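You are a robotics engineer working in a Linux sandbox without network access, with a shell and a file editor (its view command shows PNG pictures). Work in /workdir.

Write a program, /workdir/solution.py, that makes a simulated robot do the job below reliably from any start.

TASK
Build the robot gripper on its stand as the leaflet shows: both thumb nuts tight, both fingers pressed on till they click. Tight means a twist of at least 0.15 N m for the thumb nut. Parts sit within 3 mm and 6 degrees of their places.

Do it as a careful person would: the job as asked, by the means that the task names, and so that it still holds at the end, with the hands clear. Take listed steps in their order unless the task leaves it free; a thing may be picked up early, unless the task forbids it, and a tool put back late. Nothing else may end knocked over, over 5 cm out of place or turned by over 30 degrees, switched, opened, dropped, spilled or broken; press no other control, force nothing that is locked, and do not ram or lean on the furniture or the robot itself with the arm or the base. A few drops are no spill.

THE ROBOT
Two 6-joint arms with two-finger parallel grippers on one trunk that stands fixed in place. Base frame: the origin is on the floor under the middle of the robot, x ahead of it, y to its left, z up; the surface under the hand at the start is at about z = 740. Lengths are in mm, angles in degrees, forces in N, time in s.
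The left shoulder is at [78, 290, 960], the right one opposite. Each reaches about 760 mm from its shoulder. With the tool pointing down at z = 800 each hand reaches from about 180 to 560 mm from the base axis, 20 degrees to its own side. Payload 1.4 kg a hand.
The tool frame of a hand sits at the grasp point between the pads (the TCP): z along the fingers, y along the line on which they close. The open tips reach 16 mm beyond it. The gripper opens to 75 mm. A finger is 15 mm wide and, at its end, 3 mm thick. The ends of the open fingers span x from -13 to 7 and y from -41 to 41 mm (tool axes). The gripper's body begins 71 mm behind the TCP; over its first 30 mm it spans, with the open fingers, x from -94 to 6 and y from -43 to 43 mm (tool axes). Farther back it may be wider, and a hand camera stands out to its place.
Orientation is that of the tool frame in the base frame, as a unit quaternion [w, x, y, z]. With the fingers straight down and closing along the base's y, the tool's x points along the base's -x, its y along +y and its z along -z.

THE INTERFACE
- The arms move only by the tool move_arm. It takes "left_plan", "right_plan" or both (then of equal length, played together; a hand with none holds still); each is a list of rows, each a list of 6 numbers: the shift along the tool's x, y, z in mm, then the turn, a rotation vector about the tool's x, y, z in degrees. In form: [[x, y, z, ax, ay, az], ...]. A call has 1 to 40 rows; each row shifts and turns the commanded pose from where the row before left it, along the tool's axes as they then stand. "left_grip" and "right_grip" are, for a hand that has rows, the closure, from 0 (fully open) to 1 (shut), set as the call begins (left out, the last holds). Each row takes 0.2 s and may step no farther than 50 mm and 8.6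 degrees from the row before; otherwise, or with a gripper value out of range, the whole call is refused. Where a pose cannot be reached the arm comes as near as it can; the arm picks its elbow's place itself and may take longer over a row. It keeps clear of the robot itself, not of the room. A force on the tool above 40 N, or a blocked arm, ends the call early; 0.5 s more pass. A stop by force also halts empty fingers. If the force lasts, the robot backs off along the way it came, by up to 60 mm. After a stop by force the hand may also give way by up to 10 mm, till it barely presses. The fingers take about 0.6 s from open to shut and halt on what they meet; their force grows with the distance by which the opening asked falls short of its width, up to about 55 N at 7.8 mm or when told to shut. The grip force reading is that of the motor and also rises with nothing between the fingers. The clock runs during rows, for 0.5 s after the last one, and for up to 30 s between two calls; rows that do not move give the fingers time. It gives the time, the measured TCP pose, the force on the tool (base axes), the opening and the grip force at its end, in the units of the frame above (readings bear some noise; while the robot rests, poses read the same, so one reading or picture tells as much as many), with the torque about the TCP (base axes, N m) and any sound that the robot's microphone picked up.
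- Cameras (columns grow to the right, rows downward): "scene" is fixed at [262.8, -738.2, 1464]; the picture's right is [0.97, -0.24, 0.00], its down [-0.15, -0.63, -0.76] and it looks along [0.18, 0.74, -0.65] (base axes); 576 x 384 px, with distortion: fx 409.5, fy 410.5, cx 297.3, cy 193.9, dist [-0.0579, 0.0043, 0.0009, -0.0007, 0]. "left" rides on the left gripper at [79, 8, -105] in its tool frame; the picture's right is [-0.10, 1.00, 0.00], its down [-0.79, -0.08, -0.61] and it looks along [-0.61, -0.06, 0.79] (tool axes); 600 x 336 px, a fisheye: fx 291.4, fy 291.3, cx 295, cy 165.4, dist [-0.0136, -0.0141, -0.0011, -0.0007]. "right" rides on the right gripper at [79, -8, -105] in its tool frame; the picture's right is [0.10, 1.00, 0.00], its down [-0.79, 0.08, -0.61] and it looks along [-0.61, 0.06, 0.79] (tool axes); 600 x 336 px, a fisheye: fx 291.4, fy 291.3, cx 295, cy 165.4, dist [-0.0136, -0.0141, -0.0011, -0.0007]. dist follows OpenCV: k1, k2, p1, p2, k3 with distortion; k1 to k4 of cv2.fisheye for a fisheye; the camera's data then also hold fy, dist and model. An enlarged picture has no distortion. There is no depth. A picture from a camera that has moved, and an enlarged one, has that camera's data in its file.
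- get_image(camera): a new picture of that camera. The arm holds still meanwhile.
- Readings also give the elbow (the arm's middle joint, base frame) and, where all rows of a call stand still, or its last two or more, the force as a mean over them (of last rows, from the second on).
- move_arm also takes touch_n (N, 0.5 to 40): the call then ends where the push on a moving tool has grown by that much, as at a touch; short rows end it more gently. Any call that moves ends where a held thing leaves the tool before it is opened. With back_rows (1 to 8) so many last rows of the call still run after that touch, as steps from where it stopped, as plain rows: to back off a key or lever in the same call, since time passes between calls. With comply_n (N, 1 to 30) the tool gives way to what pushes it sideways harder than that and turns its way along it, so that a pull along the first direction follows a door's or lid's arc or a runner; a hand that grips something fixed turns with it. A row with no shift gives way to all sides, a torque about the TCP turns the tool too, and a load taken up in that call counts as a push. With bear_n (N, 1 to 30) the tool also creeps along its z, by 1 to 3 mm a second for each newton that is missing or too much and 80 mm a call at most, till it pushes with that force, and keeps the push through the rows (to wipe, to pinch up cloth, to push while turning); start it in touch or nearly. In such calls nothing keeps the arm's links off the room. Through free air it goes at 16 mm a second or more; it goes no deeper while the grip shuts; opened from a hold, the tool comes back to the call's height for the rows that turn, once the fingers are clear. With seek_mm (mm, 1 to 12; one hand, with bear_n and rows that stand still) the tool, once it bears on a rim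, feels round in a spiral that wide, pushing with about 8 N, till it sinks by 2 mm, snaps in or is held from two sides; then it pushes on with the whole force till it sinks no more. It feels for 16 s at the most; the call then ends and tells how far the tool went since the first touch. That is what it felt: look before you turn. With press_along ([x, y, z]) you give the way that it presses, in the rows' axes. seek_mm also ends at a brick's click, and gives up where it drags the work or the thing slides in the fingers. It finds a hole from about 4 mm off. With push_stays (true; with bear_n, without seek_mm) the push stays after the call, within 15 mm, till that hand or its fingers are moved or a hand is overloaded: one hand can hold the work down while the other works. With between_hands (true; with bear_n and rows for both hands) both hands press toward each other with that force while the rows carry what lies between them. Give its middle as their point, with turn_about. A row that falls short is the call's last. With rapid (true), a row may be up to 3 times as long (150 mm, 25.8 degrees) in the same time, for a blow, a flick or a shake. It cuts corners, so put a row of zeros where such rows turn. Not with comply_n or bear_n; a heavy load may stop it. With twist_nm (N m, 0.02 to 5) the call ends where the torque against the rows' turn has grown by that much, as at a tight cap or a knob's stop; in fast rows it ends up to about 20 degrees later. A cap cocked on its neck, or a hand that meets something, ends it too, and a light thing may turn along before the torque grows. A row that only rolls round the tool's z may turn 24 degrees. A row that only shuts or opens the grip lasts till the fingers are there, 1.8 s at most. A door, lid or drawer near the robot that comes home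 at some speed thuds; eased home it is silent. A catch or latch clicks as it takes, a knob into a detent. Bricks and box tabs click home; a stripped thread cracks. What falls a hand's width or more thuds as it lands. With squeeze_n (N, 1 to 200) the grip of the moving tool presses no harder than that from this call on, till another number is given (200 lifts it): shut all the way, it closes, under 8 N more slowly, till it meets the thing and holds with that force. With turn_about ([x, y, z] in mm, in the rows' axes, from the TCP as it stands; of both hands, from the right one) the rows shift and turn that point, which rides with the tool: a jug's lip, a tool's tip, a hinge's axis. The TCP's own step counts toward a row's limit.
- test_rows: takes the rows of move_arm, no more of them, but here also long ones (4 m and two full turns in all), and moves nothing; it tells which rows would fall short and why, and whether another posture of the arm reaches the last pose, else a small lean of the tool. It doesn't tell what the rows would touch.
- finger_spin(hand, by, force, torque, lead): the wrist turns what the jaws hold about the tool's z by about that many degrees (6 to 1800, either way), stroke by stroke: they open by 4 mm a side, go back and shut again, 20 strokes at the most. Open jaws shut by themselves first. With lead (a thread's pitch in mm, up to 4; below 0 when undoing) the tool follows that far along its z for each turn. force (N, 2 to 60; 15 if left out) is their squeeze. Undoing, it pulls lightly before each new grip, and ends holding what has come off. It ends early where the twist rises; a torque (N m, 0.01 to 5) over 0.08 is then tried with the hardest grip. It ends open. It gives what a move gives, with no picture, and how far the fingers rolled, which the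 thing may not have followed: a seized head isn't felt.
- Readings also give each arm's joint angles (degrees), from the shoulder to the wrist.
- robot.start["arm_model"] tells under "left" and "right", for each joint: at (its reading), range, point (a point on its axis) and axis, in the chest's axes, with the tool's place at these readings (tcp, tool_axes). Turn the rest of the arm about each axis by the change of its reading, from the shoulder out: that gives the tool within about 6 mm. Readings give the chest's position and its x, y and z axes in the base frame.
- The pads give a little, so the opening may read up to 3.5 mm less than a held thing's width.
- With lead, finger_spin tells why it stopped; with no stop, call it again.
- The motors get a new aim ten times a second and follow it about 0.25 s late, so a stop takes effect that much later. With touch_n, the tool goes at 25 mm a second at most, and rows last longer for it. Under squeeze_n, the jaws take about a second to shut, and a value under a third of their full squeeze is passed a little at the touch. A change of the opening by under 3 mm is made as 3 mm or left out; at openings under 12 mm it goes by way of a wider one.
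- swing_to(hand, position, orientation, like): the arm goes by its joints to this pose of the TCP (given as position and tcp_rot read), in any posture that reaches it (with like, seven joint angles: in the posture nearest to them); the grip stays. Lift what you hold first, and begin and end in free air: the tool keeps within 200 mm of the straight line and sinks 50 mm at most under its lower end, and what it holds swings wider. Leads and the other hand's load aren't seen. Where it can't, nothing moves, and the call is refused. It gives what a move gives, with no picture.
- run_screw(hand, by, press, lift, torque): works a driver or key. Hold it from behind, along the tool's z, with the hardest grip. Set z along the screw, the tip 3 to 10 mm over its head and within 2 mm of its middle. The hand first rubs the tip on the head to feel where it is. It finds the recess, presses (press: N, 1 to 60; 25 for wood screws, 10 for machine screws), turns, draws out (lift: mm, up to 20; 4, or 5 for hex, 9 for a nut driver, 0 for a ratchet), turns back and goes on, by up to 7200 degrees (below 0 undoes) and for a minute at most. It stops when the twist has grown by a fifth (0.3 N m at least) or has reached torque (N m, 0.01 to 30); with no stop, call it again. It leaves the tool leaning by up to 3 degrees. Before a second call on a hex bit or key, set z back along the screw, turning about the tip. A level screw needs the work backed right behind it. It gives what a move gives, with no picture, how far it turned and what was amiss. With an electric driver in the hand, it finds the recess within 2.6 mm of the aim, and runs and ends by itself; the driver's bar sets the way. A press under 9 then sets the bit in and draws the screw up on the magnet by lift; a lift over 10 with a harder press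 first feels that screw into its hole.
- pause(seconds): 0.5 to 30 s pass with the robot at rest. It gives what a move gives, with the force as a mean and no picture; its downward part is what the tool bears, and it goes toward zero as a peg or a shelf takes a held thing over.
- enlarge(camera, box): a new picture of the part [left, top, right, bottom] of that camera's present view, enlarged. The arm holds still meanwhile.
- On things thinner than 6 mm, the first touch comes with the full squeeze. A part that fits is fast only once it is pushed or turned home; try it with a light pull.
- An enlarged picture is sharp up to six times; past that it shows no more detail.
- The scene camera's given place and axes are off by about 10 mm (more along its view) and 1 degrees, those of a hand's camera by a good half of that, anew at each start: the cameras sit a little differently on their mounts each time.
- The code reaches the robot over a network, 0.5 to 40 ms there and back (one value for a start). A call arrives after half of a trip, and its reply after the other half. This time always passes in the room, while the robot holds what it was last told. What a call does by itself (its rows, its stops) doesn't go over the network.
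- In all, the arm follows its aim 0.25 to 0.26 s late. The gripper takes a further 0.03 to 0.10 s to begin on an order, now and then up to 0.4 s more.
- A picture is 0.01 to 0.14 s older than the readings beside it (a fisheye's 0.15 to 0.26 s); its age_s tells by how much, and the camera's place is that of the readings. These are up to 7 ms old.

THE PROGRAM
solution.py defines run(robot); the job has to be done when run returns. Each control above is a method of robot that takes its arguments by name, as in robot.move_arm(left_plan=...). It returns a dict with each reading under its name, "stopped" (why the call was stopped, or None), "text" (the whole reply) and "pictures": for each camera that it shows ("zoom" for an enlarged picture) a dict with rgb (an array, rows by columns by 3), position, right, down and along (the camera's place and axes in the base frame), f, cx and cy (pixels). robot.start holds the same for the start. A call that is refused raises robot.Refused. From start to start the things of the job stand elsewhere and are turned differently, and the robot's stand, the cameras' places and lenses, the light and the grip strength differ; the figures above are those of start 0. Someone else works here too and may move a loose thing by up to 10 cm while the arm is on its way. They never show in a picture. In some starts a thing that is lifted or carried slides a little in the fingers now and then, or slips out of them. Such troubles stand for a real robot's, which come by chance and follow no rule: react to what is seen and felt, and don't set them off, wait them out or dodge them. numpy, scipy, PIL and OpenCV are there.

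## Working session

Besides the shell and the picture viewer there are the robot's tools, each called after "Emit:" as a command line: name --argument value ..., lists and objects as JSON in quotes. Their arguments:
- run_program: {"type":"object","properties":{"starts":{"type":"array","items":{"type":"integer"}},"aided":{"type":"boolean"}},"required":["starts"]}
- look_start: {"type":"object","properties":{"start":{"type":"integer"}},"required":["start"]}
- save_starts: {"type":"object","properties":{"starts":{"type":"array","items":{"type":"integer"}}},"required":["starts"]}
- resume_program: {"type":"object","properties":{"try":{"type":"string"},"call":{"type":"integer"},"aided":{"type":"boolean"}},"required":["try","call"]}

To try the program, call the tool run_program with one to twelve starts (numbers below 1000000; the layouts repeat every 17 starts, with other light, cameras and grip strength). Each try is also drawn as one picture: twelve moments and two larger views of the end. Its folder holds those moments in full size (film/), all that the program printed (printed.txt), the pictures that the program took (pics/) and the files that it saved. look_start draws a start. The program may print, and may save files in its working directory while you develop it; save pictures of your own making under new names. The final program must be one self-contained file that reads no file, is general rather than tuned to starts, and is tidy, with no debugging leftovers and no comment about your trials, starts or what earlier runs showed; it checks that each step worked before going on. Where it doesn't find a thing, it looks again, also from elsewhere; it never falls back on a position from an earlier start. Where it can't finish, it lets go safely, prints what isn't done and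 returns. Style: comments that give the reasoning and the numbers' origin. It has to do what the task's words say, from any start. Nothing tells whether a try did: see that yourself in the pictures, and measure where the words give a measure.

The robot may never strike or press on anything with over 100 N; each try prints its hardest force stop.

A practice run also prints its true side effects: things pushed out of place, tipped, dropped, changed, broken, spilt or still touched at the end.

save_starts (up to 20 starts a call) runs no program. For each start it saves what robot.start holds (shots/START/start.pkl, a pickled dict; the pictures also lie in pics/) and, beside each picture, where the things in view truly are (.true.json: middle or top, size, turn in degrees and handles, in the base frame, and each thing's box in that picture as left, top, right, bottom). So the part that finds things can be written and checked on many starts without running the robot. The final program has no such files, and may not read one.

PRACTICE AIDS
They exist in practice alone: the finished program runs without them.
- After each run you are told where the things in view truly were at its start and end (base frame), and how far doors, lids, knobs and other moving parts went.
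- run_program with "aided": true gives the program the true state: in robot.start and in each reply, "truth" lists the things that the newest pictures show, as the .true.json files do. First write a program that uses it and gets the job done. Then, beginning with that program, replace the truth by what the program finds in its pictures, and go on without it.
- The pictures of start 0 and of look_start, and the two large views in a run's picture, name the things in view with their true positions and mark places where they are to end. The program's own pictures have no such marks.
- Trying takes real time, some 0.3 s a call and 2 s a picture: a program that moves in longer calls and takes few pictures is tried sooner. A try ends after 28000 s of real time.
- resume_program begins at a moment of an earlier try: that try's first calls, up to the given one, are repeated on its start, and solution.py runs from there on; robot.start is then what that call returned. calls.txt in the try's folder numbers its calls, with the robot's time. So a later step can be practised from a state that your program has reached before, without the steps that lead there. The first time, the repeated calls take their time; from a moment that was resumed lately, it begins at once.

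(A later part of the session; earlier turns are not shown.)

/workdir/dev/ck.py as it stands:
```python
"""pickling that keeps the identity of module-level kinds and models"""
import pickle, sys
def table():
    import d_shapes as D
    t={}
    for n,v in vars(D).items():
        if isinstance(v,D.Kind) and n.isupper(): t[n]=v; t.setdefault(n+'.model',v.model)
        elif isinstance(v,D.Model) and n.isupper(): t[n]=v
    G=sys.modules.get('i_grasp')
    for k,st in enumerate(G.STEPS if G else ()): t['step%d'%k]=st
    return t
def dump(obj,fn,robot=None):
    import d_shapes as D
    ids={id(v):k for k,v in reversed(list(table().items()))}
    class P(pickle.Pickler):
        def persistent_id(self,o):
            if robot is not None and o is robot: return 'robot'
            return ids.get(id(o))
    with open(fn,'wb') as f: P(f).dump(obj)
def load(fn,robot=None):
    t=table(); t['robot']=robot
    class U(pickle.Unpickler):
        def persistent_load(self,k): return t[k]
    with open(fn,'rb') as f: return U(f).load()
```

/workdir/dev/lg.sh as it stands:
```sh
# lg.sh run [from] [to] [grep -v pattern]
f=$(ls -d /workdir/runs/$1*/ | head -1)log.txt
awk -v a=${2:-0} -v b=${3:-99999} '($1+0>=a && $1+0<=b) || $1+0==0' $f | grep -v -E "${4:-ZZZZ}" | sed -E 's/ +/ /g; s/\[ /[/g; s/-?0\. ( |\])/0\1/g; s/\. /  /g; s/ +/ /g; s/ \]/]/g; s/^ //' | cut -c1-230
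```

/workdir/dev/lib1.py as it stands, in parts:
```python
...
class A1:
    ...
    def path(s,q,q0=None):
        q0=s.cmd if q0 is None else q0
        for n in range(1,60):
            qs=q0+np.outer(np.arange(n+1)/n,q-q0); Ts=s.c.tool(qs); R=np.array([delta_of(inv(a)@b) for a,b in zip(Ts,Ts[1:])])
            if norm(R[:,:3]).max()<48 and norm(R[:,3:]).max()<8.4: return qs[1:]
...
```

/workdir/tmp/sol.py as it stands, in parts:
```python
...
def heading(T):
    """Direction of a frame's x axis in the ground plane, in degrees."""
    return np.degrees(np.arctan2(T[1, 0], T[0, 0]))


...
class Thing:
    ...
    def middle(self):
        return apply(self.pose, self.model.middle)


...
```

View /workdir/tmp/m.png

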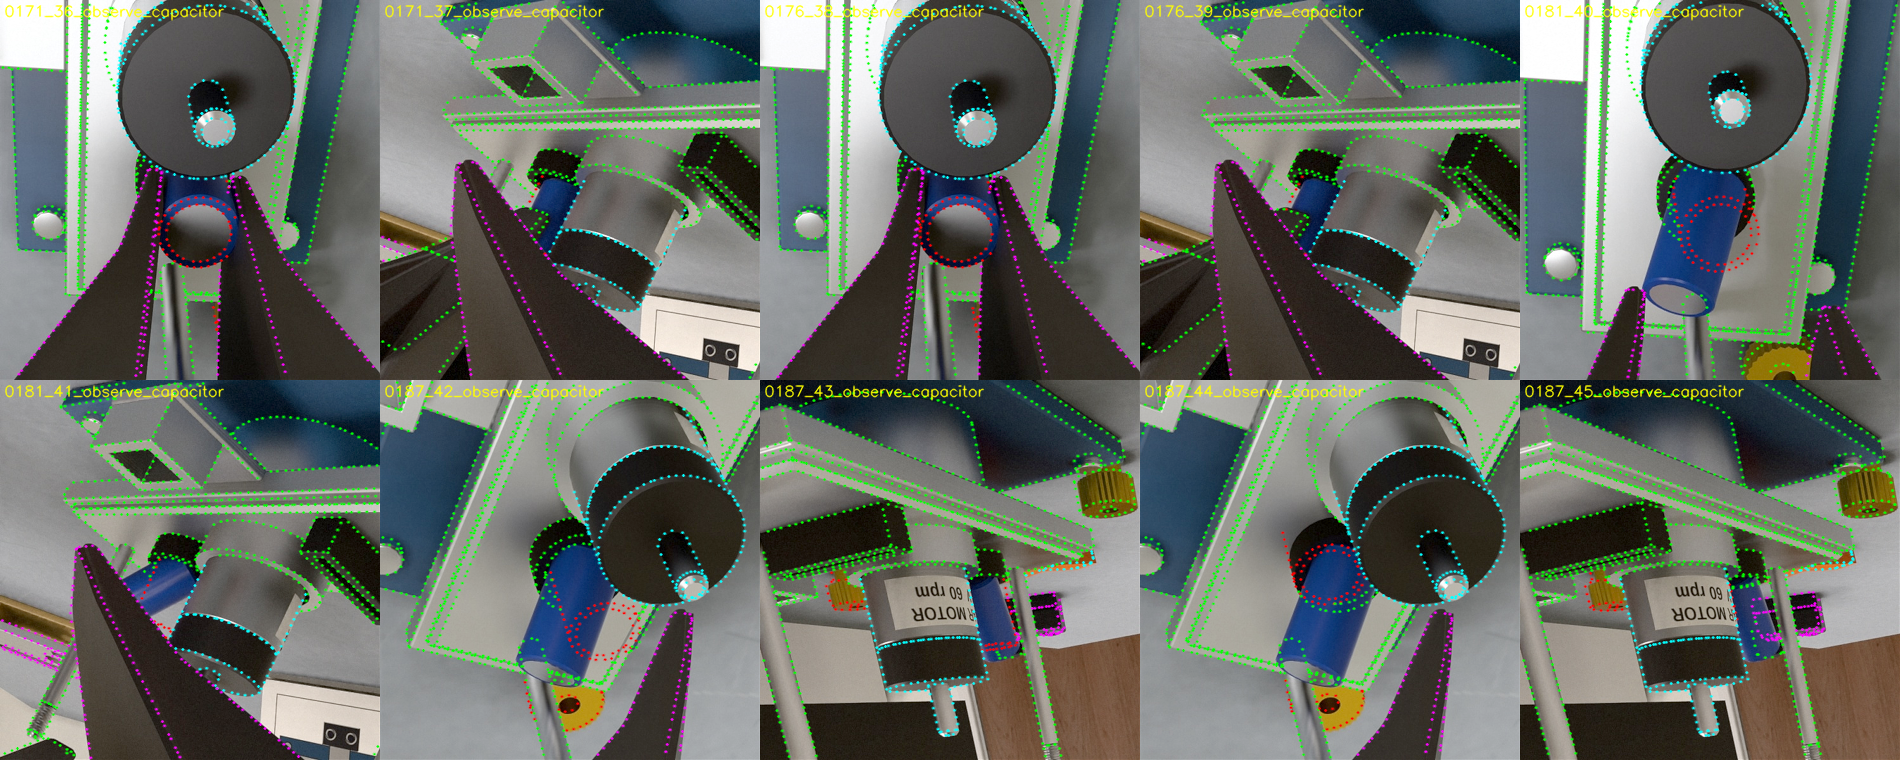

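```bash
cd /workdir; for r in runs/05[01]_*; do echo == $r; awk '/checkpoint 1 /{f=1} /checkpoint 2 /{f=0} f' $r/log.txt | grep -E ' down |pressed|SEATED|watcher|plan' | sed -E 's/ +/ /g' | cut -c1-150 | head -14; awk '/checkpoint 1 /{f=1} /checkpoint 2 /{f=0} f' $r/log.txt | grep observe | sed -n 3p | sed -E 's/ +/ /g' | cut -c1-110; done
```

```text
== runs/050_start114
 230 436.8 plan capacitor@[389, 17, 754]/0.81 3.88 [[r [389. 17.] 16 10 0.10] [r seat 16 10 1.78]]
 238 448.8 plan capacitor@[386, 23, 754]/0.81 2.31 [[r seat 16 9 2.31]]
 239 451.4 watcher True 4056 200 403.02 0.47 0.61
 272 483.7 down [ 0.81 0.79 8.58 0.93 -0.28 0. ]
 303 512.1 down [-0.77 1.89 0.89 1.23 0.01 -0. ]
 308 516.1 SEATED capacitor [-0.26 0.21 0.35 0.93 0.32 0. ] 0.68
 254 469.1 observe [capa:122/0.76 stand:958/0.84 moto:348/0.78 capa:55/0.25 stand:1210/0.71 moto:177/0.57] [ 1
== runs/050_start116
 123 188.0 plan capacitor@[218, 189, 754]/0.67 12.39 [[r [218. 189.] 16 50 4.17] [r seat 16 50 4.66]]
 129 202.4 plan capacitor@[245, 278, 754]/0.77 14.48 [[l [245. 278.] 16 20 0.72] [l [ 260. -130.] 16 20 1.70] [l [ 260. -130.] 16 10 2.29] [l seat 16 
 140 222.9 plan capacitor@[246, 278, 754]/0.77 13.71 [[l [ 260. -130.] 16 19 1.64] [l [ 260. -130.] 16 10 2.29] [l seat 16 10 2.78]]
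 147 237.7 plan capacitor@[260, -130, 754]/0.77 4.07 [[l [ 260. -130.] 16 10 1.29] [l seat 16 10 2.78]]
 156 254.9 plan capacitor@[259, -132, 754]/0.77 7.35 [[l seat 16 11 7.35]]
 157 260.6 watcher True 4495 200 395.38 0.03 -0.15
 182 282.8 down [ 0.15 2.14 2.19 0.13 0.27 -0. ]
 187 287.0 pressed 6 False [ 0.32 2.96 2.79 0.35 0.14 -0. ]
 192 290.7 pressed 12 False [-0.4 3.15 2.66 1.1 0.42 -0. ]
 197 294.8 SEATED capacitor [ 0.32 1.39 -0.03 3.97 -0.76 -0. ] 0.68
 173 276.1 observe [capa:111/0.76 stand:775/0.75 moto:368/0.66 capa:38/0.46 stand:1447/0.69 moto:43/0.51] [ 2.
== runs/050_start118
 119 189.9 plan capacitor@[289, -99, 755]/0.77 2.39 [[r [289. -99.] 16 0 0.00] [r seat 16 0 2.39]]
 128 206.2 plan capacitor@[293, -94, 755]/0.77 2.99 [[r seat 16 1 2.99]]
 129 210.4 watcher True 4271 200 332.90 0.23 0.64
 155 235.8 down [-0.83 1. 4.45 0.03 -0.21 0. ]
 166 242.1 down [ 0.59 0.85 6.08 1.12 -0.82 0. ]
 180 251.7 down [ 0.05 -0.31 -1.26 0.91 0.34 0. ]
 185 255.7 SEATED capacitor [-0.53 0.66 0.78 0.43 -0.05 -0. ] 0.69
 149 231.0 observe [capa:98/0.88 stand:843/0.70 moto:374/0.62 capa:32/0.00 stand:1017/0.67 moto:165/0.65] [-0.
== runs/050_start119
 113 172.7 plan capacitor@[282, 60, 754]/0.78 5.15 [[r [282. 60.] 16 10 0.07] [r seat 16 10 3.08]]
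 122 188.1 plan capacitor@[287, 62, 754]/0.78 4.41 [[r seat 16 9 4.41]]
 123 192.3 watcher True 4341 200 365.06 0.65 0.60
 126 206.7 watcher True 4445 200 306.15 0.00 0.31
 146 221.2 down [-0.16 -0.09 -1.4 3.2 0.11 -0. ]
 151 225.2 SEATED capacitor [-0.25 -0.32 0.42 -0.06 0.17 0. ] 0.66
 140 216.4 observe [capa:128/0.69 stand:964/0.80 moto:345/0.76 capa:64/0.53 stand:1010/0.73 moto:197/0.44] [ 0
== runs/050_start120
 128 210.7 plan capacitor@[357, -203, 754]/0.73 1.99 [[r [ 357. -203.] 16 0 0.00] [r seat 16 0 1.99]]
 137 227.0 plan capacitor@[357, -198, 754]/0.73 3.48 [[r seat 16 2 3.48]]
 138 232.8 watcher True 3951 200 355.71 0.35 0.64
 157 252.7 down [-0.53 0.31 5.87 0.74 0.21 -0. ]
 174 265.8 down [-0.1 -1.91 -1.92 -0.38 0.33 0. ]
 179 269.8 SEATED capacitor [ 0.54 0.38 0.38 0.22 -0.24 0. ] 0.65
 151 247.7 observe [capa:111/0.82 stand:881/0.71 moto:370/0.60 capa:38/0.20 stand:1138/0.64 moto:204/0.41] [ 0
== runs/050_start123
 124 195.7 plan capacitor@[470, 39, 754]/0.77 21.53 [[l [470. 39.] 16 40 5.54] [l [360. 190.] 16 40 1.01] [r [360. 190.] 16 40 0.94] [r seat 16 40 5.0
 133 211.2 plan capacitor@[471, 37, 754]/0.77 15.99 [[l [360. 190.] 16 40 1.00] [r [360. 190.] 16 40 0.94] [r seat 16 40 5.04]]
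 139 221.0 plan capacitor@[360, 190, 754]/0.77 7.98 [[r [360. 190.] 16 40 0.94] [r seat 16 40 5.04]]
 148 237.9 plan capacitor@[358, 194, 754]/0.77 5.77 [[r seat 16 40 5.77]]
 149 244.1 watcher True 4282 200 414.09 0.57 -0.36
 183 280.0 down [-2.58 0.14 8.17 0.75 0.85 -0. ]
 223 317.7 down [-3.77 -1.04 8.24 -0.39 0.76 -0. ]
 277 367.5 down [-2.56 -0.52 8.3 0.03 0.49 -0. ]
 281 375.3 watcher True 4295 200 423.13 0.12 -0.21
 330 418.7 down [-3.59 -0.97 8.34 -0.13 0.91 -0. ]
 384 468.4 down [-2.78 1.41 8.36 0.68 0.88 -0. ]
 435 514.1 down [-2.13 -1.29 8.37 -0.15 0.68 -0. ]
 487 560.9 down [-3.19 -0.37 8.38 0.44 0.72 0. ]
 491 566.2 plan capacitor@[463, -78, 802]/0.77 11.23 [[r [ 380. -340.] 16 40 0.94] [r [ 380. -340.] 16 0 0.00] [r seat 16 0 3.28]]
 183 280.0 observe [capa:92/0.87 stand:1490/0.64 moto:95/0.34 capa:29/0.45 stand:1384/0.73 moto:174/0.68] [ 0.
== runs/050_start124
 161 228.8 plan capacitor@[447, 450, 754]/0.73 2.82 [[l [447. 450.] 16 10 0.05] [l seat 16 10 2.78]]
 171 241.2 plan capacitor@[451, 449, 754]/0.73 4.36 [[l seat 16 12 4.36]]
 172 245.1 watcher True 4082 200 333.39 0.00 -0.09
 200 271.2 down [-0.46 0.5 0.11 -0.17 0.3 -0. ]
 205 275.2 SEATED capacitor [ 0.22 1.69 0.09 4.06 -0.54 -0. ] 0.66
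 188 261.7 observe [capa:107/0.67 stand:793/0.64 moto:376/0.64 capa:28/0.48 stand:1379/0.73 moto:166/0.48] [ 0
== runs/050_start126
 122 190.1 plan capacitor@[340, -68, 755]/0.85 6.60 [[r [340. -68.] 16 20 0.69] [r seat 16 20 3.92]]
 130 202.1 plan capacitor@[342, -69, 755]/0.85 2.15 [[r seat 16 19 2.15]]
 131 205.8 watcher True 2769 200 290.89 0.00 0.48
 166 233.5 down [ 2.33 1.96 9.11 2.8 0.16 -0. ]
 197 263.0 down [0.39 0.87 1.33 2.34 0.31 0. ]
 202 267.1 pressed 6 False [0.06 1. 1.46 2.95 1.32 0. ]
 207 270.9 pressed 12 False [0.3 0.54 4.74 2.03 1.43 0. ]
 212 274.4 SEATED capacitor [0.27 0.81 1.1 0.46 0.05 0. ] 0.63
 143 216.1 observe [capa:130/0.59 stand:1050/0.83 moto:180/0.94 capa:70/0.67 stand:1009/0.70 moto:238/0.62] [ 
== runs/051_start121
 131 206.0 plan capacitor@[254, 274, 754]/0.67 8.24 [[l [254. 274.] 16 10 2.97] [l seat 16 10 3.27]]
 141 218.4 plan capacitor@[261, 271, 754]/0.67 4.35 [[l seat 16 11 4.35]]
 142 221.2 watcher True 4354 200 381.88 0.00 -0.14
 165 242.4 down [-0.92 -1.66 4.44 -0.46 0.11 -0. ]
 180 253.6 down [-0.64 -0.18 7.85 0.76 -0.36 0. ]
 201 271.2 down [ 0.33 0.84 3.99 -0.33 -0.42 0. ]
 205 279.1 watcher True 4449 200 438.55 0.15 0.25
 218 287.1 down [-0.36 0.36 0.05 0.27 0.08 -0. ]
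 223 291.7 SEATED capacitor [-0.22 -0.01 0.23 0.44 -0.54 -0. ] 0.70
 159 237.5 observe [capa:92/0.85 stand:850/0.70 moto:361/0.63 capa:36/0.14 stand:1486/0.70 moto:61/0.62] [ 0. 
== runs/051_start122
 135 212.3 plan capacitor@[433, 42, 754]/0.67 5.48 [[r [433. 42.] 16 10 0.35] [r seat 16 10 3.14]]
 147 232.7 plan capacitor@[434, 43, 754]/0.67 2.11 [[r seat 16 9 2.11]]
 147 232.7 watcher False 3995 200 369.38 0.75 0.53
 149 253.2 watcher True 3939 200 288.53 0.00 0.43
 177 274.8 down [ 0.52 -0.7 0.36 -0.03 -0. 0. ]
 182 278.8 SEATED capacitor [0.57 0.39 0.5 0.38 0.02 0. ] 0.64
 166 266.2 observe [capa:130/0.68 stand:1059/0.81 moto:285/0.77 capa:89/0.61 stand:1077/0.74 moto:240/0.40] [ 
== runs/051_start125
 144 200.4 plan capacitor@[574, 125, 754]/0.81 0.64 [[l [574. 125.] 16 0 0.11] [l seat 16 0 0.53]]
 156 217.1 plan capacitor@[577, 125, 754]/0.81 1.73 [[l seat 16 1 1.73]]
 157 219.6 watcher True 4180 200 377.98 0.00 -0.01
 192 252.9 down [-0.34 -1.02 7.84 -0.07 -0.47 -0. ]
 206 262.4 down [ 0.41 -0.74 7.84 0.18 -0.2 0. ]
 225 275.3 down [-0.17 1.13 0.18 -0.22 -0.11 -0. ]
 230 279.5 SEATED capacitor [ 0.01 1.38 0.04 4.72 -1.46 0. ] 0.69
 173 237.3 observe [capa:101/0.64 stand:853/0.63 moto:374/0.51 capa:55/0.00 stand:1465/0.70 moto:64/0.54] [-0.
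== runs/051_start127
 121 191.3 plan capacitor@[506, -30, 754]/0.82 4.79 [[r [506. -30.] 16 10 0.14] [r seat 16 10 2.65]]
 131 206.4 plan capacitor@[505, -28, 754]/0.82 2.18 [[r seat 16 8 2.18]]
 132 209.6 watcher True 4398 200 329.88 0.05 0.64
 154 226.2 down [-0.82 -0.32 3.95 0.25 -0.28 0. ]
 166 233.5 down [ 0.29 0.13 3.59 0.18 -0.22 0. ]
 171 237.7 pressed 6 False [ 1.95 0.85 3.68 -0.2 -0.56 -0. ]
 176 241.3 pressed 12 False [ 1.79 0.86 3.74 -0.26 -0.42 -0. ]
 181 245.2 SEATED capacitor [ 0.85 0.08 0.02 -0.39 1.81 -0. ] 0.03
 185 256.5 watcher True 4267 200 321.44 0.82 0.36
 187 256.5 SEATED capacitor [-7.84 6.51 -5.66 0.7 0.19 -0. ] 0.04
 190 262.0 watcher True 4369 200 367.63 0.57 0.38
 192 262.0 SEATED capacitor [-10.35 10.72 -0.57 0.41 1.25 -0. ] 0.04
 195 266.8 watcher True 4361 200 232.79 0.85 0.03
 197 266.8 SEATED capacitor [-13.28 12.07 7.88 -0.64 -1.92 0. ] 0.12
 144 218.7 observe [capa:113/0.74 stand:997/0.76 moto:338/0.77 stand:1083/0.68 moto:160/0.75] [ 0.2 -0.1 -0.1 
== runs/051_start128
 128 203.9 plan capacitor@[398, -88, 754]/0.74 2.82 [[l [398. -88.] 16 10 0.05] [l seat 16 10 2.78]]
 140 219.6 plan capacitor@[402, -85, 754]/0.74 4.22 [[l seat 16 11 4.22]]
 141 221.6 watcher True 4366 200 429.64 0.03 -0.13
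 161 240.2 down [ 0.36 0.16 0.3 0.1 -0.3 0. ]
 166 244.3 SEATED capacitor [ 0.51 1.09 -0.02 4.1 -0.68 -0. ] 0.68
 156 236.2 observe [capa:108/0.78 stand:831/0.61 moto:366/0.61 capa:26/0.61 stand:1409/0.70 moto:87/0.53] [ 0.
== runs/051_start129
 278 466.7 plan capacitor@[324, 107, 754]/0.78 2.07 [[r [324. 107.] 16 0 0.00] [r seat 16 0 2.07]]
 288 483.2 plan capacitor@[324, 110, 754]/0.78 3.04 [[r seat 16 2 3.04]]
 289 485.1 watcher True 4329 200 387.15 0.72 0.65
 309 506.2 down [-0.49 -1.6 -1.83 -0.57 -0. 0. ]
 314 510.2 SEATED capacitor [-0.02 2.28 0.66 5.16 0.27 -0. ] 0.73
 317 515.9 watcher True 4416 200 309.98 0.90 0.17
 319 515.9 SEATED capacitor [ 0.04 -0.15 0.57 0.02 -0.53 0. ] 0.73
 305 503.6 observe [capa:114/0.79 stand:910/0.81 moto:363/0.70 capa:53/0.44 stand:1260/0.65 moto:191/0.45] [ 0
== runs/051_start130
 216 349.4 plan capacitor@[334, -198, 754]/0.77 2.67 [[r [ 334. -198.] 16 0 0.00] [r seat 16 0 2.67]]
 224 360.2 plan capacitor@[337, -193, 754]/0.77 2.31 [[r seat 16 1 2.31]]
 225 365.8 watcher True 4358 200 321.72 0.00 0.56
 252 387.6 down [ 0.74 0.14 7.82 0.21 -0.01 0. ]
 268 400.4 down [ 0.25 0.77 8.41 0.23 0.52 -0. ]
 280 407.9 down [ 0.3 0.6 8.24 -0.03 0.17 0. ]
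 284 416.2 watcher True 4328 200 441.52 0.15 0.50
 306 432.6 down [ 0.78 -1.82 -2.03 -0.78 0.34 0. ]
 311 436.6 SEATED capacitor [ 0.41 -0.18 0.23 0.4 -0.06 0. ] 0.70
 237 376.4 observe [capa:111/0.65 stand:941/0.78 moto:364/0.69 capa:75/0.42 stand:1021/0.68 moto:221/0.63] [ 0
== runs/051_start132
 173 268.3 plan capacitor@[369, -195, 755]/0.84 8.23 [[r [ 369. -195.] 16 40 1.00] [r seat 16 40 5.23]]
 183 281.9 plan capacitor@[371, -195, 755]/0.84 6.62 [[r seat 16 40 6.62]]
 184 287.1 watcher True 4245 200 356.57 0.03 0.03
 204 309.4 down [ 0.47 -0.59 0.5 -1.12 0.02 0. ]
 209 313.5 SEATED capacitor [ 0.59 -0.51 0.42 -0.81 -1.04 0. ] 0.68
 199 305.5 observe [capa:91/0.75 stand:1413/0.66 moto:68/0.36 capa:35/0.77 stand:1162/0.76 moto:190/0.79] [ 0.
== runs/051_start136
 117 189.6 plan capacitor@[284, 60, 755]/0.84 5.62 [[r [284. 60.] 16 10 0.18] [r seat 16 10 3.44]]
 128 206.3 plan capacitor@[287, 62, 755]/0.84 2.48 [[r seat 16 9 2.48]]
 129 210.1 watcher True 4398 200 397.32 0.78 0.62
 161 240.4 down [-0.49 -0.68 -0.18 0.97 0.12 0. ]
 166 244.4 SEATED capacitor [-0.36 0.43 -0.04 0.62 0. -0. ] 0.61
 142 222.6 observe [capa:129/0.67 stand:996/0.81 moto:280/0.73 capa:46/0.58 stand:1163/0.72 moto:173/0.48] [ 2
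== runs/051_start143
 123 194.8 plan capacitor@[340, -73, 754]/0.71 6.47 [[r [340. -73.] 16 20 0.65] [r seat 16 20 3.82]]
 133 208.1 plan capacitor@[342, -69, 754]/0.71 2.33 [[r seat 16 19 2.33]]
 134 211.9 watcher True 2743 200 316.37 0.00 0.44
 136 219.3 watcher True 2823 200 288.51 0.00 0.26
 155 232.7 down [-0.67 0.17 -2.14 0.35 -0.03 0. ]
 160 236.6 SEATED capacitor [ 0.53 0.08 0.41 0.25 -0.04 0. ] 0.62
 150 228.9 observe [capa:133/0.72 stand:1012/0.76 moto:175/0.74 capa:58/0.40 stand:1027/0.72 moto:192/0.40] [ 
```

```bash
cd /workdir; python dev/kv.py 051_start127 171-171 cols=2 size=950
```

```text
2
```

View /workdir/tmp/m.png

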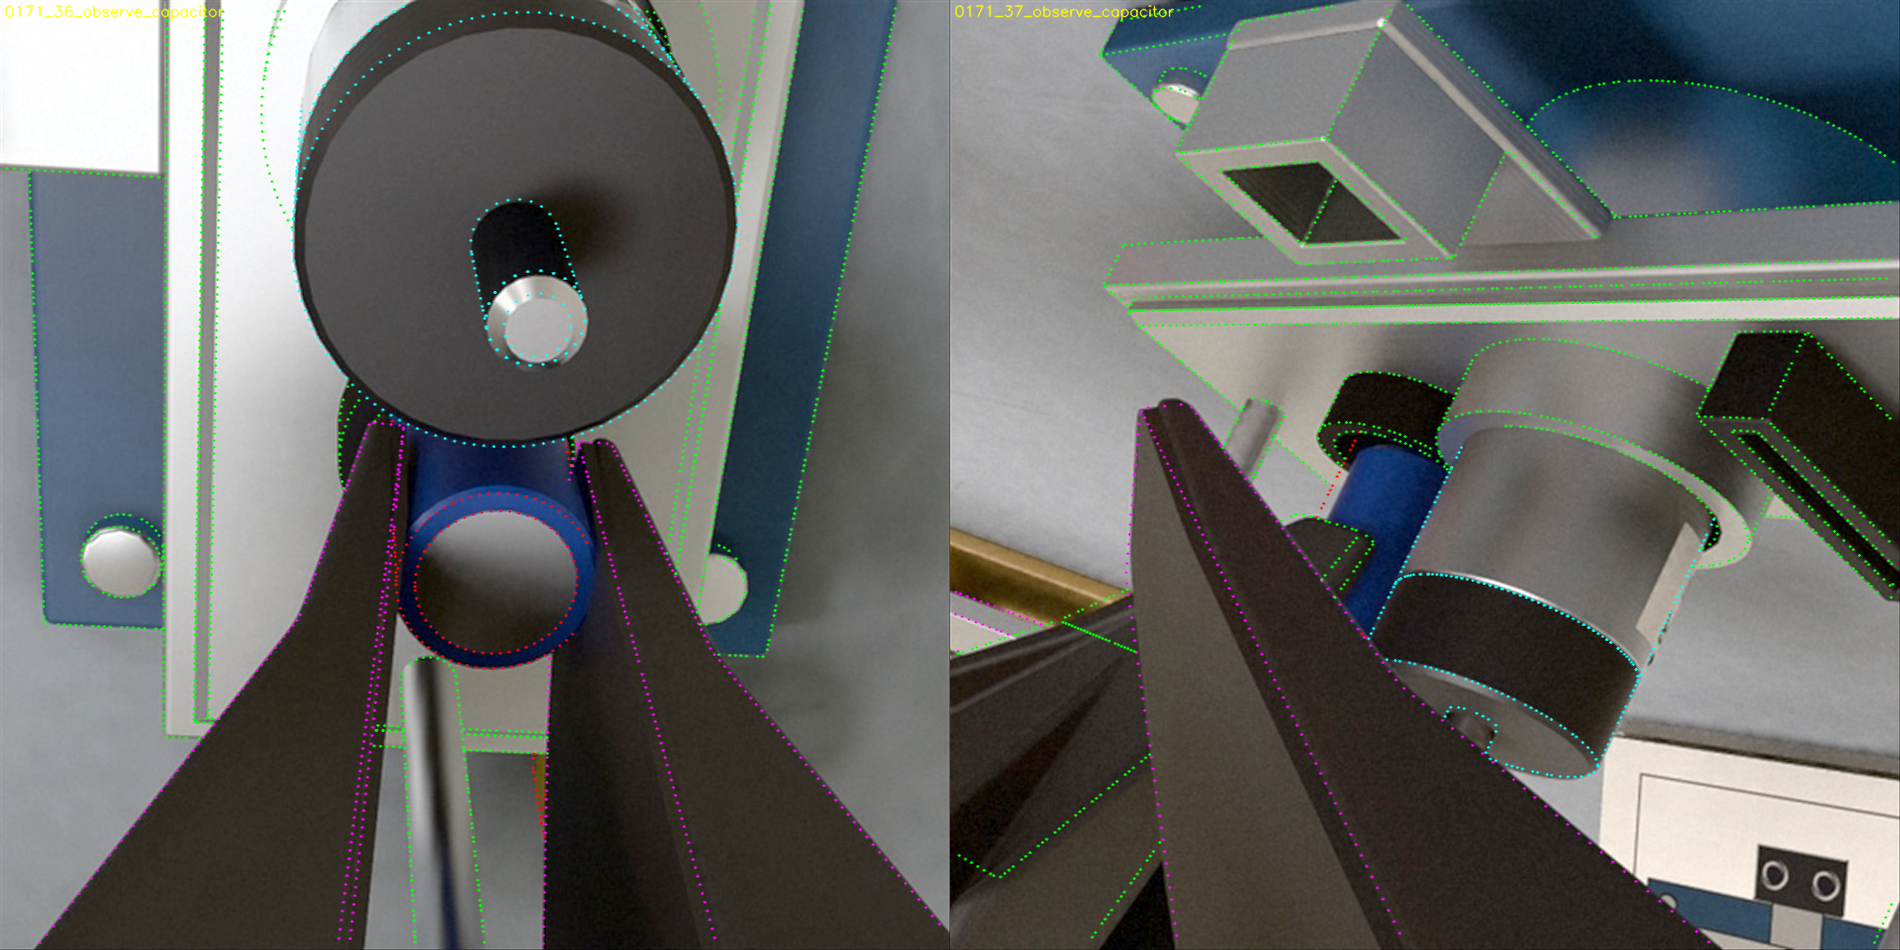

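```bash
cd /workdir; sh dev/lg.sh 051_start129 1049 1092 'nudge' | cut -c1-200 | head -50; grep -n "mast" runs/051_start129/log.txt | head -8 | cut -c1-200;  sh dev/lg.sh 051_start125 280 292 'nudge' | cut -c1-300; sh dev/lg.sh 051_start129 440 450 'nudge' | cut -c1-300; sh dev/lg.sh 051_start136 900 915 'nudge' | cut -c1-200
```

```text
1051 1452.6 observe [fing:160/0.82 fing:196/0.64 cove:224/0.86 pini:65/0.94 thum:121/0.61 fing:58/0.74 fing:129/0.68 cove:80/0.73 thum:45/0.52 thum:34/0.82 deck:28/0.87] [-4 -0.8 -0 -1 -0.4 0.1 -0.3 0
1051 1452.6 guesses [0.75 0.62]
1051 1452.6 SEATED finger pad [-0.51 -0.11 0.32 -0.58 0.92 0.53] 0.75
1051 1452.6 checkpoint 15 cpu 217.12
1051 1452.6 HALT no grip fits the mast as it seems to lie
1053 1457.9 review []
1053 1457.9 blob orange [197 -632.] []
1053 1457.9 blob brass [193 -442.] []
1053 1457.9 blob wood [188 -506.] []
1053 1457.9 blob black [195 -414.] []
1053 1457.9 blob grey [194 -481.] []
1053 1457.9 blob grey [371 -629.] [[mast 0.29] [mast 0.27]]
1055 1459.9 review []
1055 1459.9 blob orange [258 -665.] []
1055 1459.9 blob wood [255 -671.] []
1055 1459.9 blob grey [435 -668.] [[mast 0.37] [mast 0.45]]
1055 1459.9 blob grey [489 -313.] []
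1055 1459.9 blob grey [260 -661.] []
1055 1459.9 blob grey [290 -418.] []
1055 1459.9 blob grey [544 -373.] []
1057 1463.6 review [mast@[380, -646, 775]/0.38]
1059 1467.4 review []
1059 1467.4 blob brass [188 -256.] []
1059 1467.4 blob brass [172 -417.] []
1059 1467.4 blob brass [191 -328.] []
1059 1467.4 blob wood [172 -303.] []
1059 1467.4 blob black [171 -302.] []
1059 1467.4 blob black [190 -178.] []
1059 1467.4 blob grey [187 -264.] []
1059 1467.4 blob grey [167 -398.] []
1059 1467.4 blob grey [156 -451.] []
1059 1467.4 blob grey [165 -243.] []
1059 1467.4 blob grey [162 -333.] []
1059 1467.4 blob grey [290 -419.] []
1059 1467.4 blob grey [157 -299.] []
1061 1470.3 review []
1061 1470.3 blob orange [285 -712.] []
1061 1470.3 blob orange [160 -658.] []
1061 1470.3 blob brass [188 -512.] []
1061 1470.3 blob wood [285 -712.] []
1061 1470.3 blob wood [183 -527.] []
1061 1470.3 blob black [194 -477.] []
1061 1470.3 blob black [192 -580.] []
1061 1470.3 blob grey [285 -704.] []
1061 1470.3 blob grey [192 -497.] []
1061 1470.3 blob grey [447 -641.] [[mast 0.46]]
1061 1470.3 blob grey [333 -744.] []
1061 1470.3 blob grey [258 -413.] []
1063 1473.0 review [mast@[449, -637, 746]/0.39]
1063 1473.0 blob brass [425 -645.] []
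95:  49   87.5 review [mast@[551, 117, 775]/0.51]
667: 217  393.0   blob grey [409.  -7.] [[mast 0.30] [mast 0.33]]
686: 221  399.5   blob grey [299. 351.] [[mast 0.35] [mast 0.34]]
692: 223  402.0   blob grey [473. 545.] [[mast 0.24]]
705: 229  410.7   blob grey [570.  76.] [[mast 0.32] [mast 0.28]]
707: 229  410.7   blob grey [428. 118.] [[mast 0.44] [mast 0.27]]
711: 231  413.4   blob grey [426. 108.] [[mast 0.34] [mast 0.24]]
713: 231  413.4   blob grey [ 509. -228.] [[mast 0.37]]
281 334.1 locate 0 [156] 0.76 [0.67 -1.3 -0.55 -0.23 0.01 -0.19]
283 336.2 locate 0 [171] 0.68 [0.86 -0.97 -0.57 -0.21 -0.11 -0.02]
283 336.2 at grip [0.45 -0.28 1.39 -0.08 0.21 0.13]
284 339.0 shut 55.40 56.00 35.10
286 340.7 in hand 0.68 [-0.11 -0.26 0.15 0.39 -0.05 -0.23] 55.40 
286 340.7 plan shell@[318, 350, 762]/0.70 0.00 [[l seat 56 0 0.00]]
287 345.0 watcher True 3874 200 364.46 0.10 -0.04
288 348.6 STOP move_arm stopped in row 7 (left hand): the held thing left the tool; the commanded pose is now the measured one
288 348.6 TEXT [stopped in row 7 (left hand): the held thing left the tool; the commanded pose is now the measured one]
288 348.6 HALT the left arm met something on its way
289 349.3 HALT the shell slipped from the jaws
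292 352.5 review []
292 352.5 blob wood [435 380.] []
292 352.5 blob black [394 345.] []
292 352.5 blob black [342 313.] []
292 352.5 blob grey [372 333.] [[shell 0.90]]
292 352.5 plan shell@[375, 333, 762]/0.76 0.40 [[l [375 333.] 56 20 0.20] [l seat 56 20 0.20]]
441 641.4 observe [shel:203/0.96 stand:625/0.57 driv:85/0.33 moto:128/0.57 shel:278/0.85 stand:599/0.80 capa:49/0.74 driv:46/0.34 moto:113/0.74] [0.1 0.1 0.5 0.1 -0.4 0] [0.3 -0.6 0]
441 641.4 guesses [0.72]
441 641.4 SEATED shell [-0.27 -0.27 0.46 0.08 -0.42 0] 0.72
441 641.4 checkpoint 4 cpu 141.48
441 641.4 plan deck@[320, 278, 748]/0.88 4.29 [[l [320 278.] 56 30 1.23] [l seat 56 30 3.06]]
444 646.2 locate 0 [297] 0.62 [-1.12 -3.28 1.07 0.18 0.03 -0.15]
446 648.3 locate 0 [277] 0.57 [-0.96 -1.23 -0.06 -0.02 0.23 -0.08]
446 648.3 at grip [-1.15 1.16 0.68 0.33 -0.08 -0.1]
447 650.7 shut 56.00 56.00 29.90
448 652.8 STOP move_arm stopped in row 6 (left hand): the held thing left the tool; the commanded pose is now the measured one
448 652.8 TEXT [stopped in row 6 (left hand): the held thing left the tool; the commanded pose is now the measured one]
448 652.8 HALT the deck slipped from the jaws
File "/workdir/dev/devrun.py", line 35, in run
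c.bring(step.kind,step)
~~~~~~~^^^^^^^^^^^^^^^^
File "/workdir/src/l_main.py", line 98, in bring
if self.leg(thing, step):
~~~~~~~~^^^^^^^^^^^^^
File "/workdir/src/l_main.py", line 56, in leg
h, site = self.plan(thing, step)
~~~~~~~~~^^^^^^^^^^^^^
File "/workdir/src/i_grasp.py", line 204, in plan
raise Stuck("no grip brings the %s to its place" % thing.kind.name)
i_grasp.Stuck: no grip brings the mast to its place

900 1211.9 observe [fing:135/0.90 fing:187/0.86 deck:35/0.37 cove:125/0.69 fing:96/0.80 fing:150/0.80 stand:38/0.08 deck:50/0.70 cove:143/0.82 thum:58/0.47] [0.2 0.7 0.5 -0 0.4 0.2 -1.8 -0.4 0.4 -0.4 
900 1211.9 guesses [0.71 0.39 0.26]
900 1211.9 SEATED finger pad [0.46 0.66 0.2 -0.97 -0.02 0.28] 0.71
900 1211.9 checkpoint 14 cpu 119.30
900 1211.9 plan finger pad@[428, -359, 753]/0.80 3.23 [[r [428 -359.] 16 30 0.44] [r seat 16 30 2.79]]
903 1217.2 locate 0 [132] 0.87 [0.67 1.36 0.54 -0.17 -0.22 -0.96]
905 1219.2 locate 0 [106] 0.76 [0.07 -0.01 0.12 -0.32 -0.17 0.02]
905 1219.2 at grip [-0.85 0.39 0.71 0.24 -0.43 0.21]
906 1221.9 shut 14.70 16.00 33.00
908 1223.6 in hand 0.64 [0.52 0.4 -0.26 -0.47 -0.78 -1.13] 14.70 
908 1223.6 plan finger pad@[428, -358, 753]/0.80 3.97 [[r seat 16 29 3.97]]
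909 1226.4 watcher True 2733 200 324.30 0.03 0.09
912 1231.0 in hand 0.68 [-0.6 0.09 1.28 -0.06 -3.29 -0.18] 14.70 
913 1231.0 observe [fing:96/0.66 fing:224/0.82 pini:52/0.13 cove:193/0.74 thum:101/0.67] [-0.4 -0.1 0.7 0.3 -0.1 -0.3 -0.5 -0.2 -0 -0.2 0.8 0] [-0.7 0.1 0.2]
913 1231.0 gate [1.11 5.8 13.51 0.85 -3.47 0.74]
913 1231.0 HALT out of the right arm's reach
913 1231.0 plan finger pad@[516, -11, 947]/0.80 11.05 [[r [320 -130.] 16 25 0.32] [l [320 -130.] 16 40 0.92] [l seat 16 40 2.81]]
915 1236.8 in hand 0.58 [0.38 0.08 -0.47 -0.58 -0.17 0.29] 14.70 
```

```bash
cd /workdir; sed -n 60,234p src/f_space.py; sed -n 1,75p src/g_look.py
```

```text
    return np.minimum(JAW_BULK.depth(folded), BODY_BULK.depth(points))


def hand_corners(width):
    jaw = ONE_JAW.corners + [0, width / 2, 0]
    return np.vstack([jaw, jaw * [1, -1, 1], PALM.corners, CAMERA_BOOM.corners])


def least_depth(depth, model, T):
    """The least of depth(points) over the skin of a model that stands at T."""
    middles, index = bunches(model)
    rough = depth(apply(T, middles))
    near = rough < min(rough.min() + 2 * BUNCH, FAR + BUNCH)
    return float(depth(apply(T, model.skin()[near[index]])).min()) if near.any() else FAR


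HAND_BALLS = np.array([(-44, 0, -115, 45), (-44, 0, -65, 80), (-15, 35, -20, 35), (-15, -35, -20, 35),
                       (0, 0, 0, 45), (35, 0, -110, 25), (86, 0, -113, 28)], float)
BALL_RADII = np.r_[55, 55, 50, 50, 50, 50, 42, 42, 42, HAND_BALLS[:, 3]]


def arm_balls(arm, q):
    """The middles of balls that cover an arm: nine for its links, then those of the hand."""
    (shoulder, elbow, hinge, wrist), turns = arm.chain.links(q)
    middles = [(shoulder + elbow) / 2] + [elbow + s * (hinge - elbow) for s in (0, 0.25, 0.5, 0.75, 1)]
    middles += [wrist + s * turns[1][..., 0] for s in (0, 55, -55)]
    middles += [wrist + turns[3] @ (arm.chain.hand + ball[:3]) for ball in HAND_BALLS]
    return np.stack(middles, -2)


class Room:
    def __init__(self, robot):
        self.robot = robot
        self.arms = [Arm(robot, side) for side in ("left", "right")]
        self.table = 740.0
        self.things = []
        self.walls = [block((-200, 125), 420, (0, 1000))]  # the robot's trunk and shoulder beam
        self.random = np.random.default_rng(1)

    def other(self, arm):
        return self.arms[arm is self.arms[0]]

    def holder(self, thing):
        return next((arm for arm in self.arms if arm.held and arm.held[0] is thing), None)

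    def standing(self, skip=()):
        held = [arm.held[0] for arm in self.arms if arm.held]
        return [t for t in self.things if t not in skip and t not in held]

    def hand_gap(self, T, width, skip=(), floor=True):
        """Air between a hand and the table, the walls and the things."""
        corners = apply(T, hand_corners(width))
        gap = min([FAR] + [wall.depth(corners).min() for wall in self.walls])
        if floor:
            gap = min(gap, corners[:, 2].min() - self.table)
        back = inv(T)
        things = self.standing(skip)
        if things:
            reach = hand_depth(apply(back, [t.middle() for t in things]), width)
            for thing, distance in zip(things, reach):
                if distance - thing.model.radius < gap:
                    gap = min(gap, least_depth(lambda p: hand_depth(p, width), thing.model, back @ thing.pose))
        return gap

    def part_gap(self, model, T, skip=(), floor=True):
        """Air between a part at T and everything else."""
        corners = apply(T, model.corners)
        gap = min([FAR] + [wall.depth(corners).min() for wall in self.walls])
        if floor:
            gap = min(gap, corners[:, 2].min() - self.table)
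        for thing in self.standing(skip):
            if norm(thing.middle() - apply(T, model.middle)) - thing.model.radius - model.radius < gap:
                gap = min(gap, least_depth(bulk_of(model).depth, thing.model, inv(T) @ thing.pose))
        return gap

    def hidden(self, eye, marks, skip=()):
        """Which of some points lie behind a thing, seen from an eye."""
        lost, middle = np.zeros(len(marks), bool), marks.mean(0)
        for thing in self.standing(skip):
            if norm(thing.middle() - (eye + middle) / 2) < thing.model.radius + norm(eye - middle) / 2:
                lost |= thing.model.hit(apply(inv(thing.pose), eye), (marks - eye) @ thing.pose[:3, :3])[0] < 0.99
        return lost

    def link_gap(self, arm, q):
        """Air round the forearm and the wrist."""
        balls, radii = arm_balls(arm, q)[3:9], BALL_RADII[3:9]
        gap = min([FAR, (balls[:, 2] - radii).min() - self.table] + [(w.depth(balls) - radii).min() for w in self.walls[1:]])
        for thing in self.standing():
            if (norm(balls - thing.middle()) - radii).min() - thing.model.radius < gap:
                gap = min(gap, (bulk_of(thing.model).depth(apply(inv(thing.pose), balls)) - radii).min())
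        return gap

    def arms_gap(self, arm, q, other_q=None):
        """Air between the two arms and their loads, for one or many joint angles q of the first."""
        covers = []
        for one, angles in ((arm, q), (self.other(arm), self.other(arm).joints() if other_q is None else other_q)):
            balls, radii = arm_balls(one, angles), BALL_RADII
            if one.held:
                thing, grip = one.held
                load = (one.chain.tool(angles) @ np.r_[apply(grip, thing.model.middle), 1])[..., None, :3]
                balls, radii = np.concatenate([balls, load], -2), np.r_[radii, thing.model.radius]
            covers.append((balls, radii))
        (a, ra), (b, rb) = covers
        return (norm(a[..., None, :] - b) - ra[:, None] - rb).min((-2, -1))

    def gap(self, arm, q, alone=False):
        """Air round an arm, as it is now opened and laden, at joint angles q."""
        T = arm.chain.tool(q)
        gap = min(self.hand_gap(T, arm.width if arm.held else max(arm.width, arm.opening)), self.link_gap(arm, q))
        if arm.held:
            gap = min(gap, self.part_gap(arm.held[0].model, T @ arm.held[1]))
        return gap if alone else min(gap, self.arms_gap(arm, q) - 10)

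    def route(self, arm, goal, tight=False):
        """Corners of a free way in joint space, or None. It keeps air all round; near an end that has
        less, the air only has to grow with the distance from that end. tight: make do with less air."""
        start, (air, growth) = arm.joints(), (10.0, 0.07) if tight else (22.0, 0.2)
        ends = [(arm.chain.tool(q)[:3, 3], self.gap(arm, q)) for q in (start, goal)]
        least_margin = min(3.0, arm.margin(start), arm.margin(goal)) - 0.5

        def free(a, b):
            path = np.linspace(a, b, int(np.abs((b - a) * [10, 10, 8, 5, 4, 2.5]).sum() / 16) + 2)
            if arm.margin(path).min() < least_margin:
                return False
            for q in path[np.argsort(np.arange(len(path)) % 4, kind="stable")]:
                place = arm.chain.tool(q)[:3, 3]
                if self.gap(arm, q) < min([air] + [gap - 1.0 + growth * norm(place - end) for end, gap in ends]):
                    return False
            return True

        def raised(q, by, back):
            """Lifted from the shoulder, which is always in reach, and drawn in by the elbow."""
            q = q + [0, -by - back, 1.3 * back, -0.3 * back, 0, 0]
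            return np.clip(q, arm.chain.limits[:, 0] + 6, arm.chain.limits[:, 1] - 6)

        def ways_out(q, sidestep):
            """(cost, corners) of free ways up from an end, if need be after a straight step into more air."""
            firsts = [[q]]
            if sidestep:
                steps = arm.chain.joints(poses(np.eye(3), SIDESTEPS) @ arm.chain.tool(q))
                steps = sorted(steps[arm.margin(steps) > least_margin], key=lambda p: -self.gap(arm, p))
                firsts += [[q, p] for p in islice((p for p in steps if free(q, p)), 2)]
            ways = [(6 * len(first), first) for first in firsts]
            ways += [(cost + by + back / 2, way + [raised(way[-1], by, back)]) for cost, way in ways for by, back in LIFTS]
            return [(cost, way) for cost, way in ways if len(way) == 1 or free(*way[-2:])]

        if free(start, goal):
            return [goal]
        for sidestep in (False, True):
            pairs = product(ways_out(start, sidestep), ways_out(goal, sidestep))
            for (_, out), (_, into) in sorted(pairs, key=lambda pair: pair[0][0] + pair[1][0])[1:200]:
                if free(out[-1], into[-1]):
                    return out[1:] + into[::-1]
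        return None

    def travel(self, arm, goal, opening=None, rest=1):
        """Bring an arm to joint angles by a free way; the other arm makes room where it has to."""
        if not arm.margin(goal) > 0:
            raise Halt("out of the %s arm's reach" % arm.side)
        if arm.lost_aim and self.gap(arm, arm.joints()) > 20:
            arm.find_aim()
        corners = self.route(arm, goal) if self.arms_gap(arm, goal) > 25 else None
        if corners is None and not self.other(arm).held and self.park(self.other(arm)):
            corners = self.route(arm, goal)
        corners = corners or self.route(arm, goal, tight=True)
        if corners is None:
            raise Halt("no free way for the %s arm" % arm.side)
        if not arm.follow(arm.paced(corners), opening, rest):
            raise Halt("the %s arm met something on its way" % arm.side)

    def park(self, arm):
        """Draw an arm back to its own side, high over the table."""
        goal = np.array([-12.0, 0.0, 85.0, 75.0, 90.0, 0.0])
        corners = self.route(arm, goal) or self.route(arm, goal, tight=True)
        return corners is not None and arm.follow(arm.paced(corners), rest=0)
from f_space import *
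from scipy.optimize import least_squares


# ----------------------------------------------------------------------------------------------
# Looking: where to put a camera, finding the stand, and learning the arms' errors from it.
# ----------------------------------------------------------------------------------------------

def lock_on(picture, model, guesses, reach, hiders, spread):
    """A model's pose in the camera from rough guesses: slide each over the picture, fit the best ones."""
    slid = sorted(((*best_shift(picture, [(model, T)], reach, hiders), T) for T in guesses), key=lambda s: -s[1])
    found = []
    for change, _, T in slid[:3]:
        result = fit([(picture, model, hiders)], lambda v: [change @ T @ delta(v)], spread)
        found.append((change @ T @ delta(result.values), result))
    return max(found, key=lambda f: f[1].share)


def on_plane(picture, pixels, height):
    """Where the lines of sight through pixels meet a level plane (base frame)."""
    rays = picture.rays(pixels) @ picture.pose[:3, :3].T
    return picture.pose[:3, 3] + rays * ((height - picture.pose[2, 3]) / np.minimum(rays[..., 2:], -1e-3))


class Sight(Room):
    def __init__(self, robot):
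        super().__init__(robot)
        self.stand = None
        self.sightings = []  # (arm, joints, slack, stand's pose in the camera, weight matrix)
        self.jaw_sightings = []  # (arm, tool's pose in the camera, weight matrix)

    def viewpoints(self, arm, target, distance, elevation, aside=(-8, 8), above=(6, 16), count=3000):
        """Reachable joint angles that point the camera at a target, with each one's camera place.

        The target is put above the picture's middle by some degrees, where the jaws don't hide it."""
        draw = lambda span: self.random.uniform(*span, count)
        to = target - arm.chain.foot
        # At no pitch and roll the camera looks level, and upside down as it does on a hand that hangs.
        level = np.array([[0.0, 0, 1], [1, 0, 0], [0, 1, 0]])
        gaze = spin(2, np.degrees(np.arctan2(to[1], to[0])) + draw((-100, 100))) @ spin(1, draw(elevation))
        axes = gaze @ spin(0, draw((-35, 35))) @ level @ spin(0, -draw(above)) @ spin(1, draw(aside))
        places = target - gaze[:, :, 0] * draw(distance)[:, None]
        q = arm.chain.joints(poses(axes, places) @ inv(arm.mount()))
        good = arm.margin(q) > 5
        return q[good], places[good]

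    def go_first(self, arm, candidates, costs, accept=None, tries=250):
        """Go to the cheapest joint angles that are free, acceptable and have a way to them."""
        ways = 0
        for k in np.argsort(costs)[:tries]:
            q = candidates[k]
            if self.gap(arm, q, alone=True) < 25 or (self.other(arm).held and self.arms_gap(arm, q) < 40):
                continue
            if accept is None or accept(q):
                try:
                    self.travel(arm, q, rest=2)
                    return True
                except Halt:
                    ways += 1
                    if ways == 4 or arm.lost_aim:
                        break
        return False

    def effort(self, arm, q):
        """Roughly the seconds of travel to joint angles, and more if the other arm has to move away."""
        crowded = norm(arm.chain.tool(q)[..., :3, 3] - self.other(arm).tool()[:3, 3]) < 260
        return np.abs((q - arm.joints()) * [10, 10, 8, 5, 5, 5]).max(-1) / 200 + 2.0 * crowded

    def look_at(self, arm, target, radius, distance, elevation):
        """A picture of a place from the nearest free viewpoint, or None."""
        q, _ = self.viewpoints(arm, target, distance, elevation)
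        return arm.picture(target, radius) if self.go_first(arm, q, self.effort(arm, q)) else None

    # The stand -------------------------------------------------------------------------------
```

```bash
cd /workdir; sh dev/lg.sh 051_start129 30 280 'nudge|\[\]$' | cut -c1-170 | grep -E 'holder|mast|board|review|checkpoint' | head -60; python - <<'EOF'
import sys; sys.path[:0]=['/workdir/src','/workdir/dev']
from l_main import *
import ck
n,c=ck.load('/workdir/runs/051_start129/ck_found.pkl')
for t in c.things: print(t.kind.name if t.kind else ('rest' if t.model is REST else 'holder' if t.model is HOLDER else 'stand'), t.middle().round(), round(heading(t.pose)),round(t.likely,2))
EOF
```

```text
35 59.3 review [deck@[319, 277, 748]/0.32]
43 75.4 blob wood [571 80.] [[holder 0.27]]
45 79.2 review [shell@[542, 271, 762]/0.60]
45 79.2 blob wood [560 118.] [[holder 0.31]]
47 83.5 review [rack@[557, -63, 756]/0.43]
47 83.5 blob wood [556 144.] [[holder 0.60]]
49 87.5 review [mast@[551, 117, 775]/0.51]
63 115.3 review [cover@[519, -321, 760]/0.46 fix@[519, -321, 748]/0.46]
65 119.3 review [rack@[416, 95, 756]/0.44]
69 126.6 review [shell@[542, 269, 762]/0.60]
71 129.6 review [shell@[542, 272, 762]/0.60]
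73 132.7 review [shell@[543, 272, 762]/0.60]
81 143.8 review [thumb nut@[414, -339, 748]/0.60]
83 146.9 review [thumb nut@[415, -339, 748]/0.60]
85 148.9 review [thumb nut@[417, -339, 748]/0.60]
87 151.5 review [thumb nut@[295, -155, 748]/0.50]
89 155.7 review [thumb nut@[298, -153, 748]/0.60]
91 160.1 review [thumb nut@[278, 45, 748]/0.36]
94 167.5 review [pinion@[282, 39, 749]/0.60]
96 169.9 review [thumb nut@[297, -152, 748]/0.60]
98 172.9 review [shell@[514, 529, 762]/0.32]
100 176.7 review [shell@[693, -192, 762]/0.31]
108 187.9 review [thumb nut@[417, -339, 748]/0.50]
217 393.0 blob grey [409 -7.] [[mast 0.30] [mast 0.33]]
221 399.5 blob grey [299 351.] [[mast 0.35] [mast 0.34]]
223 402.0 blob grey [473 545.] [[mast 0.24]]
229 410.7 blob grey [570 76.] [[mast 0.32] [mast 0.28]]
229 410.7 blob grey [428 118.] [[mast 0.44] [mast 0.27]]
231 413.4 blob grey [426 108.] [[mast 0.34] [mast 0.24]]
231 413.4 blob grey [509 -228.] [[mast 0.37]]
231 413.4 blob grey [558 -43.] [[mast 0.49] [mast 0.31]]
233 416.4 review [mast@[495, -232, 746]/0.32]
235 419.0 blob grey [558 -43.] [[mast 0.36] [mast 0.34]]
235 419.0 blob grey [660 173.] [[mast 0.21]]
235 419.0 blob grey [578 139.] [[mast 0.29]]
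237 421.8 blob grey [404 -57.] [[mast 0.38] [mast 0.31]]
237 421.8 blob grey [372 538.] [[mast 0.27]]
241 428.4 blob grey [287 -422.] [[mast 0.44]]
241 428.4 blob grey [404 -643.] [[mast 0.29] [mast 0.30]]
247 435.3 checkpoint found cpu 122.18
247 435.3 checkpoint 0 cpu 122.46
278 466.7 checkpoint 1 cpu 125.91
i_grasp.Stuck: no grip brings the mast to its place
stand [453. -46. 799.] -90 1.0
finger [348. -48. 747.] -86 0.71
capacitor [324. 107. 754.] 0 0.78
deck [320. 278. 748.] 111 0.88
driver board [548. 168. 763.] -87 0.84
holder [550. 143. 748.] -87 0.83
rack [556. -63. 756.] 96 0.66
finger [ 251. -351.  747.] 13 0.81
camera [ 273. -431.  752.] 127 0.68
finger pad [ 350. -372.  752.] 30 0.87
finger pad [ 555. -454.  752.] 89 0.81
cover [ 520. -314.  760.] 107 0.83
rest [ 520. -314.  748.] 107 0.83
rack [416.  99. 756.] -89 0.7
shell [543. 272. 762.] 35 0.62
pinion [285.  39. 749.] 16 0.83
thumb nut [ 298. -153.  748.] 0 0.99
thumb nut [ 416. -341.  748.] 0 0.93
motor [ 359. -234.  768.] 0 0.69
mast [ 288. -417.  746.] -53 0.69
```

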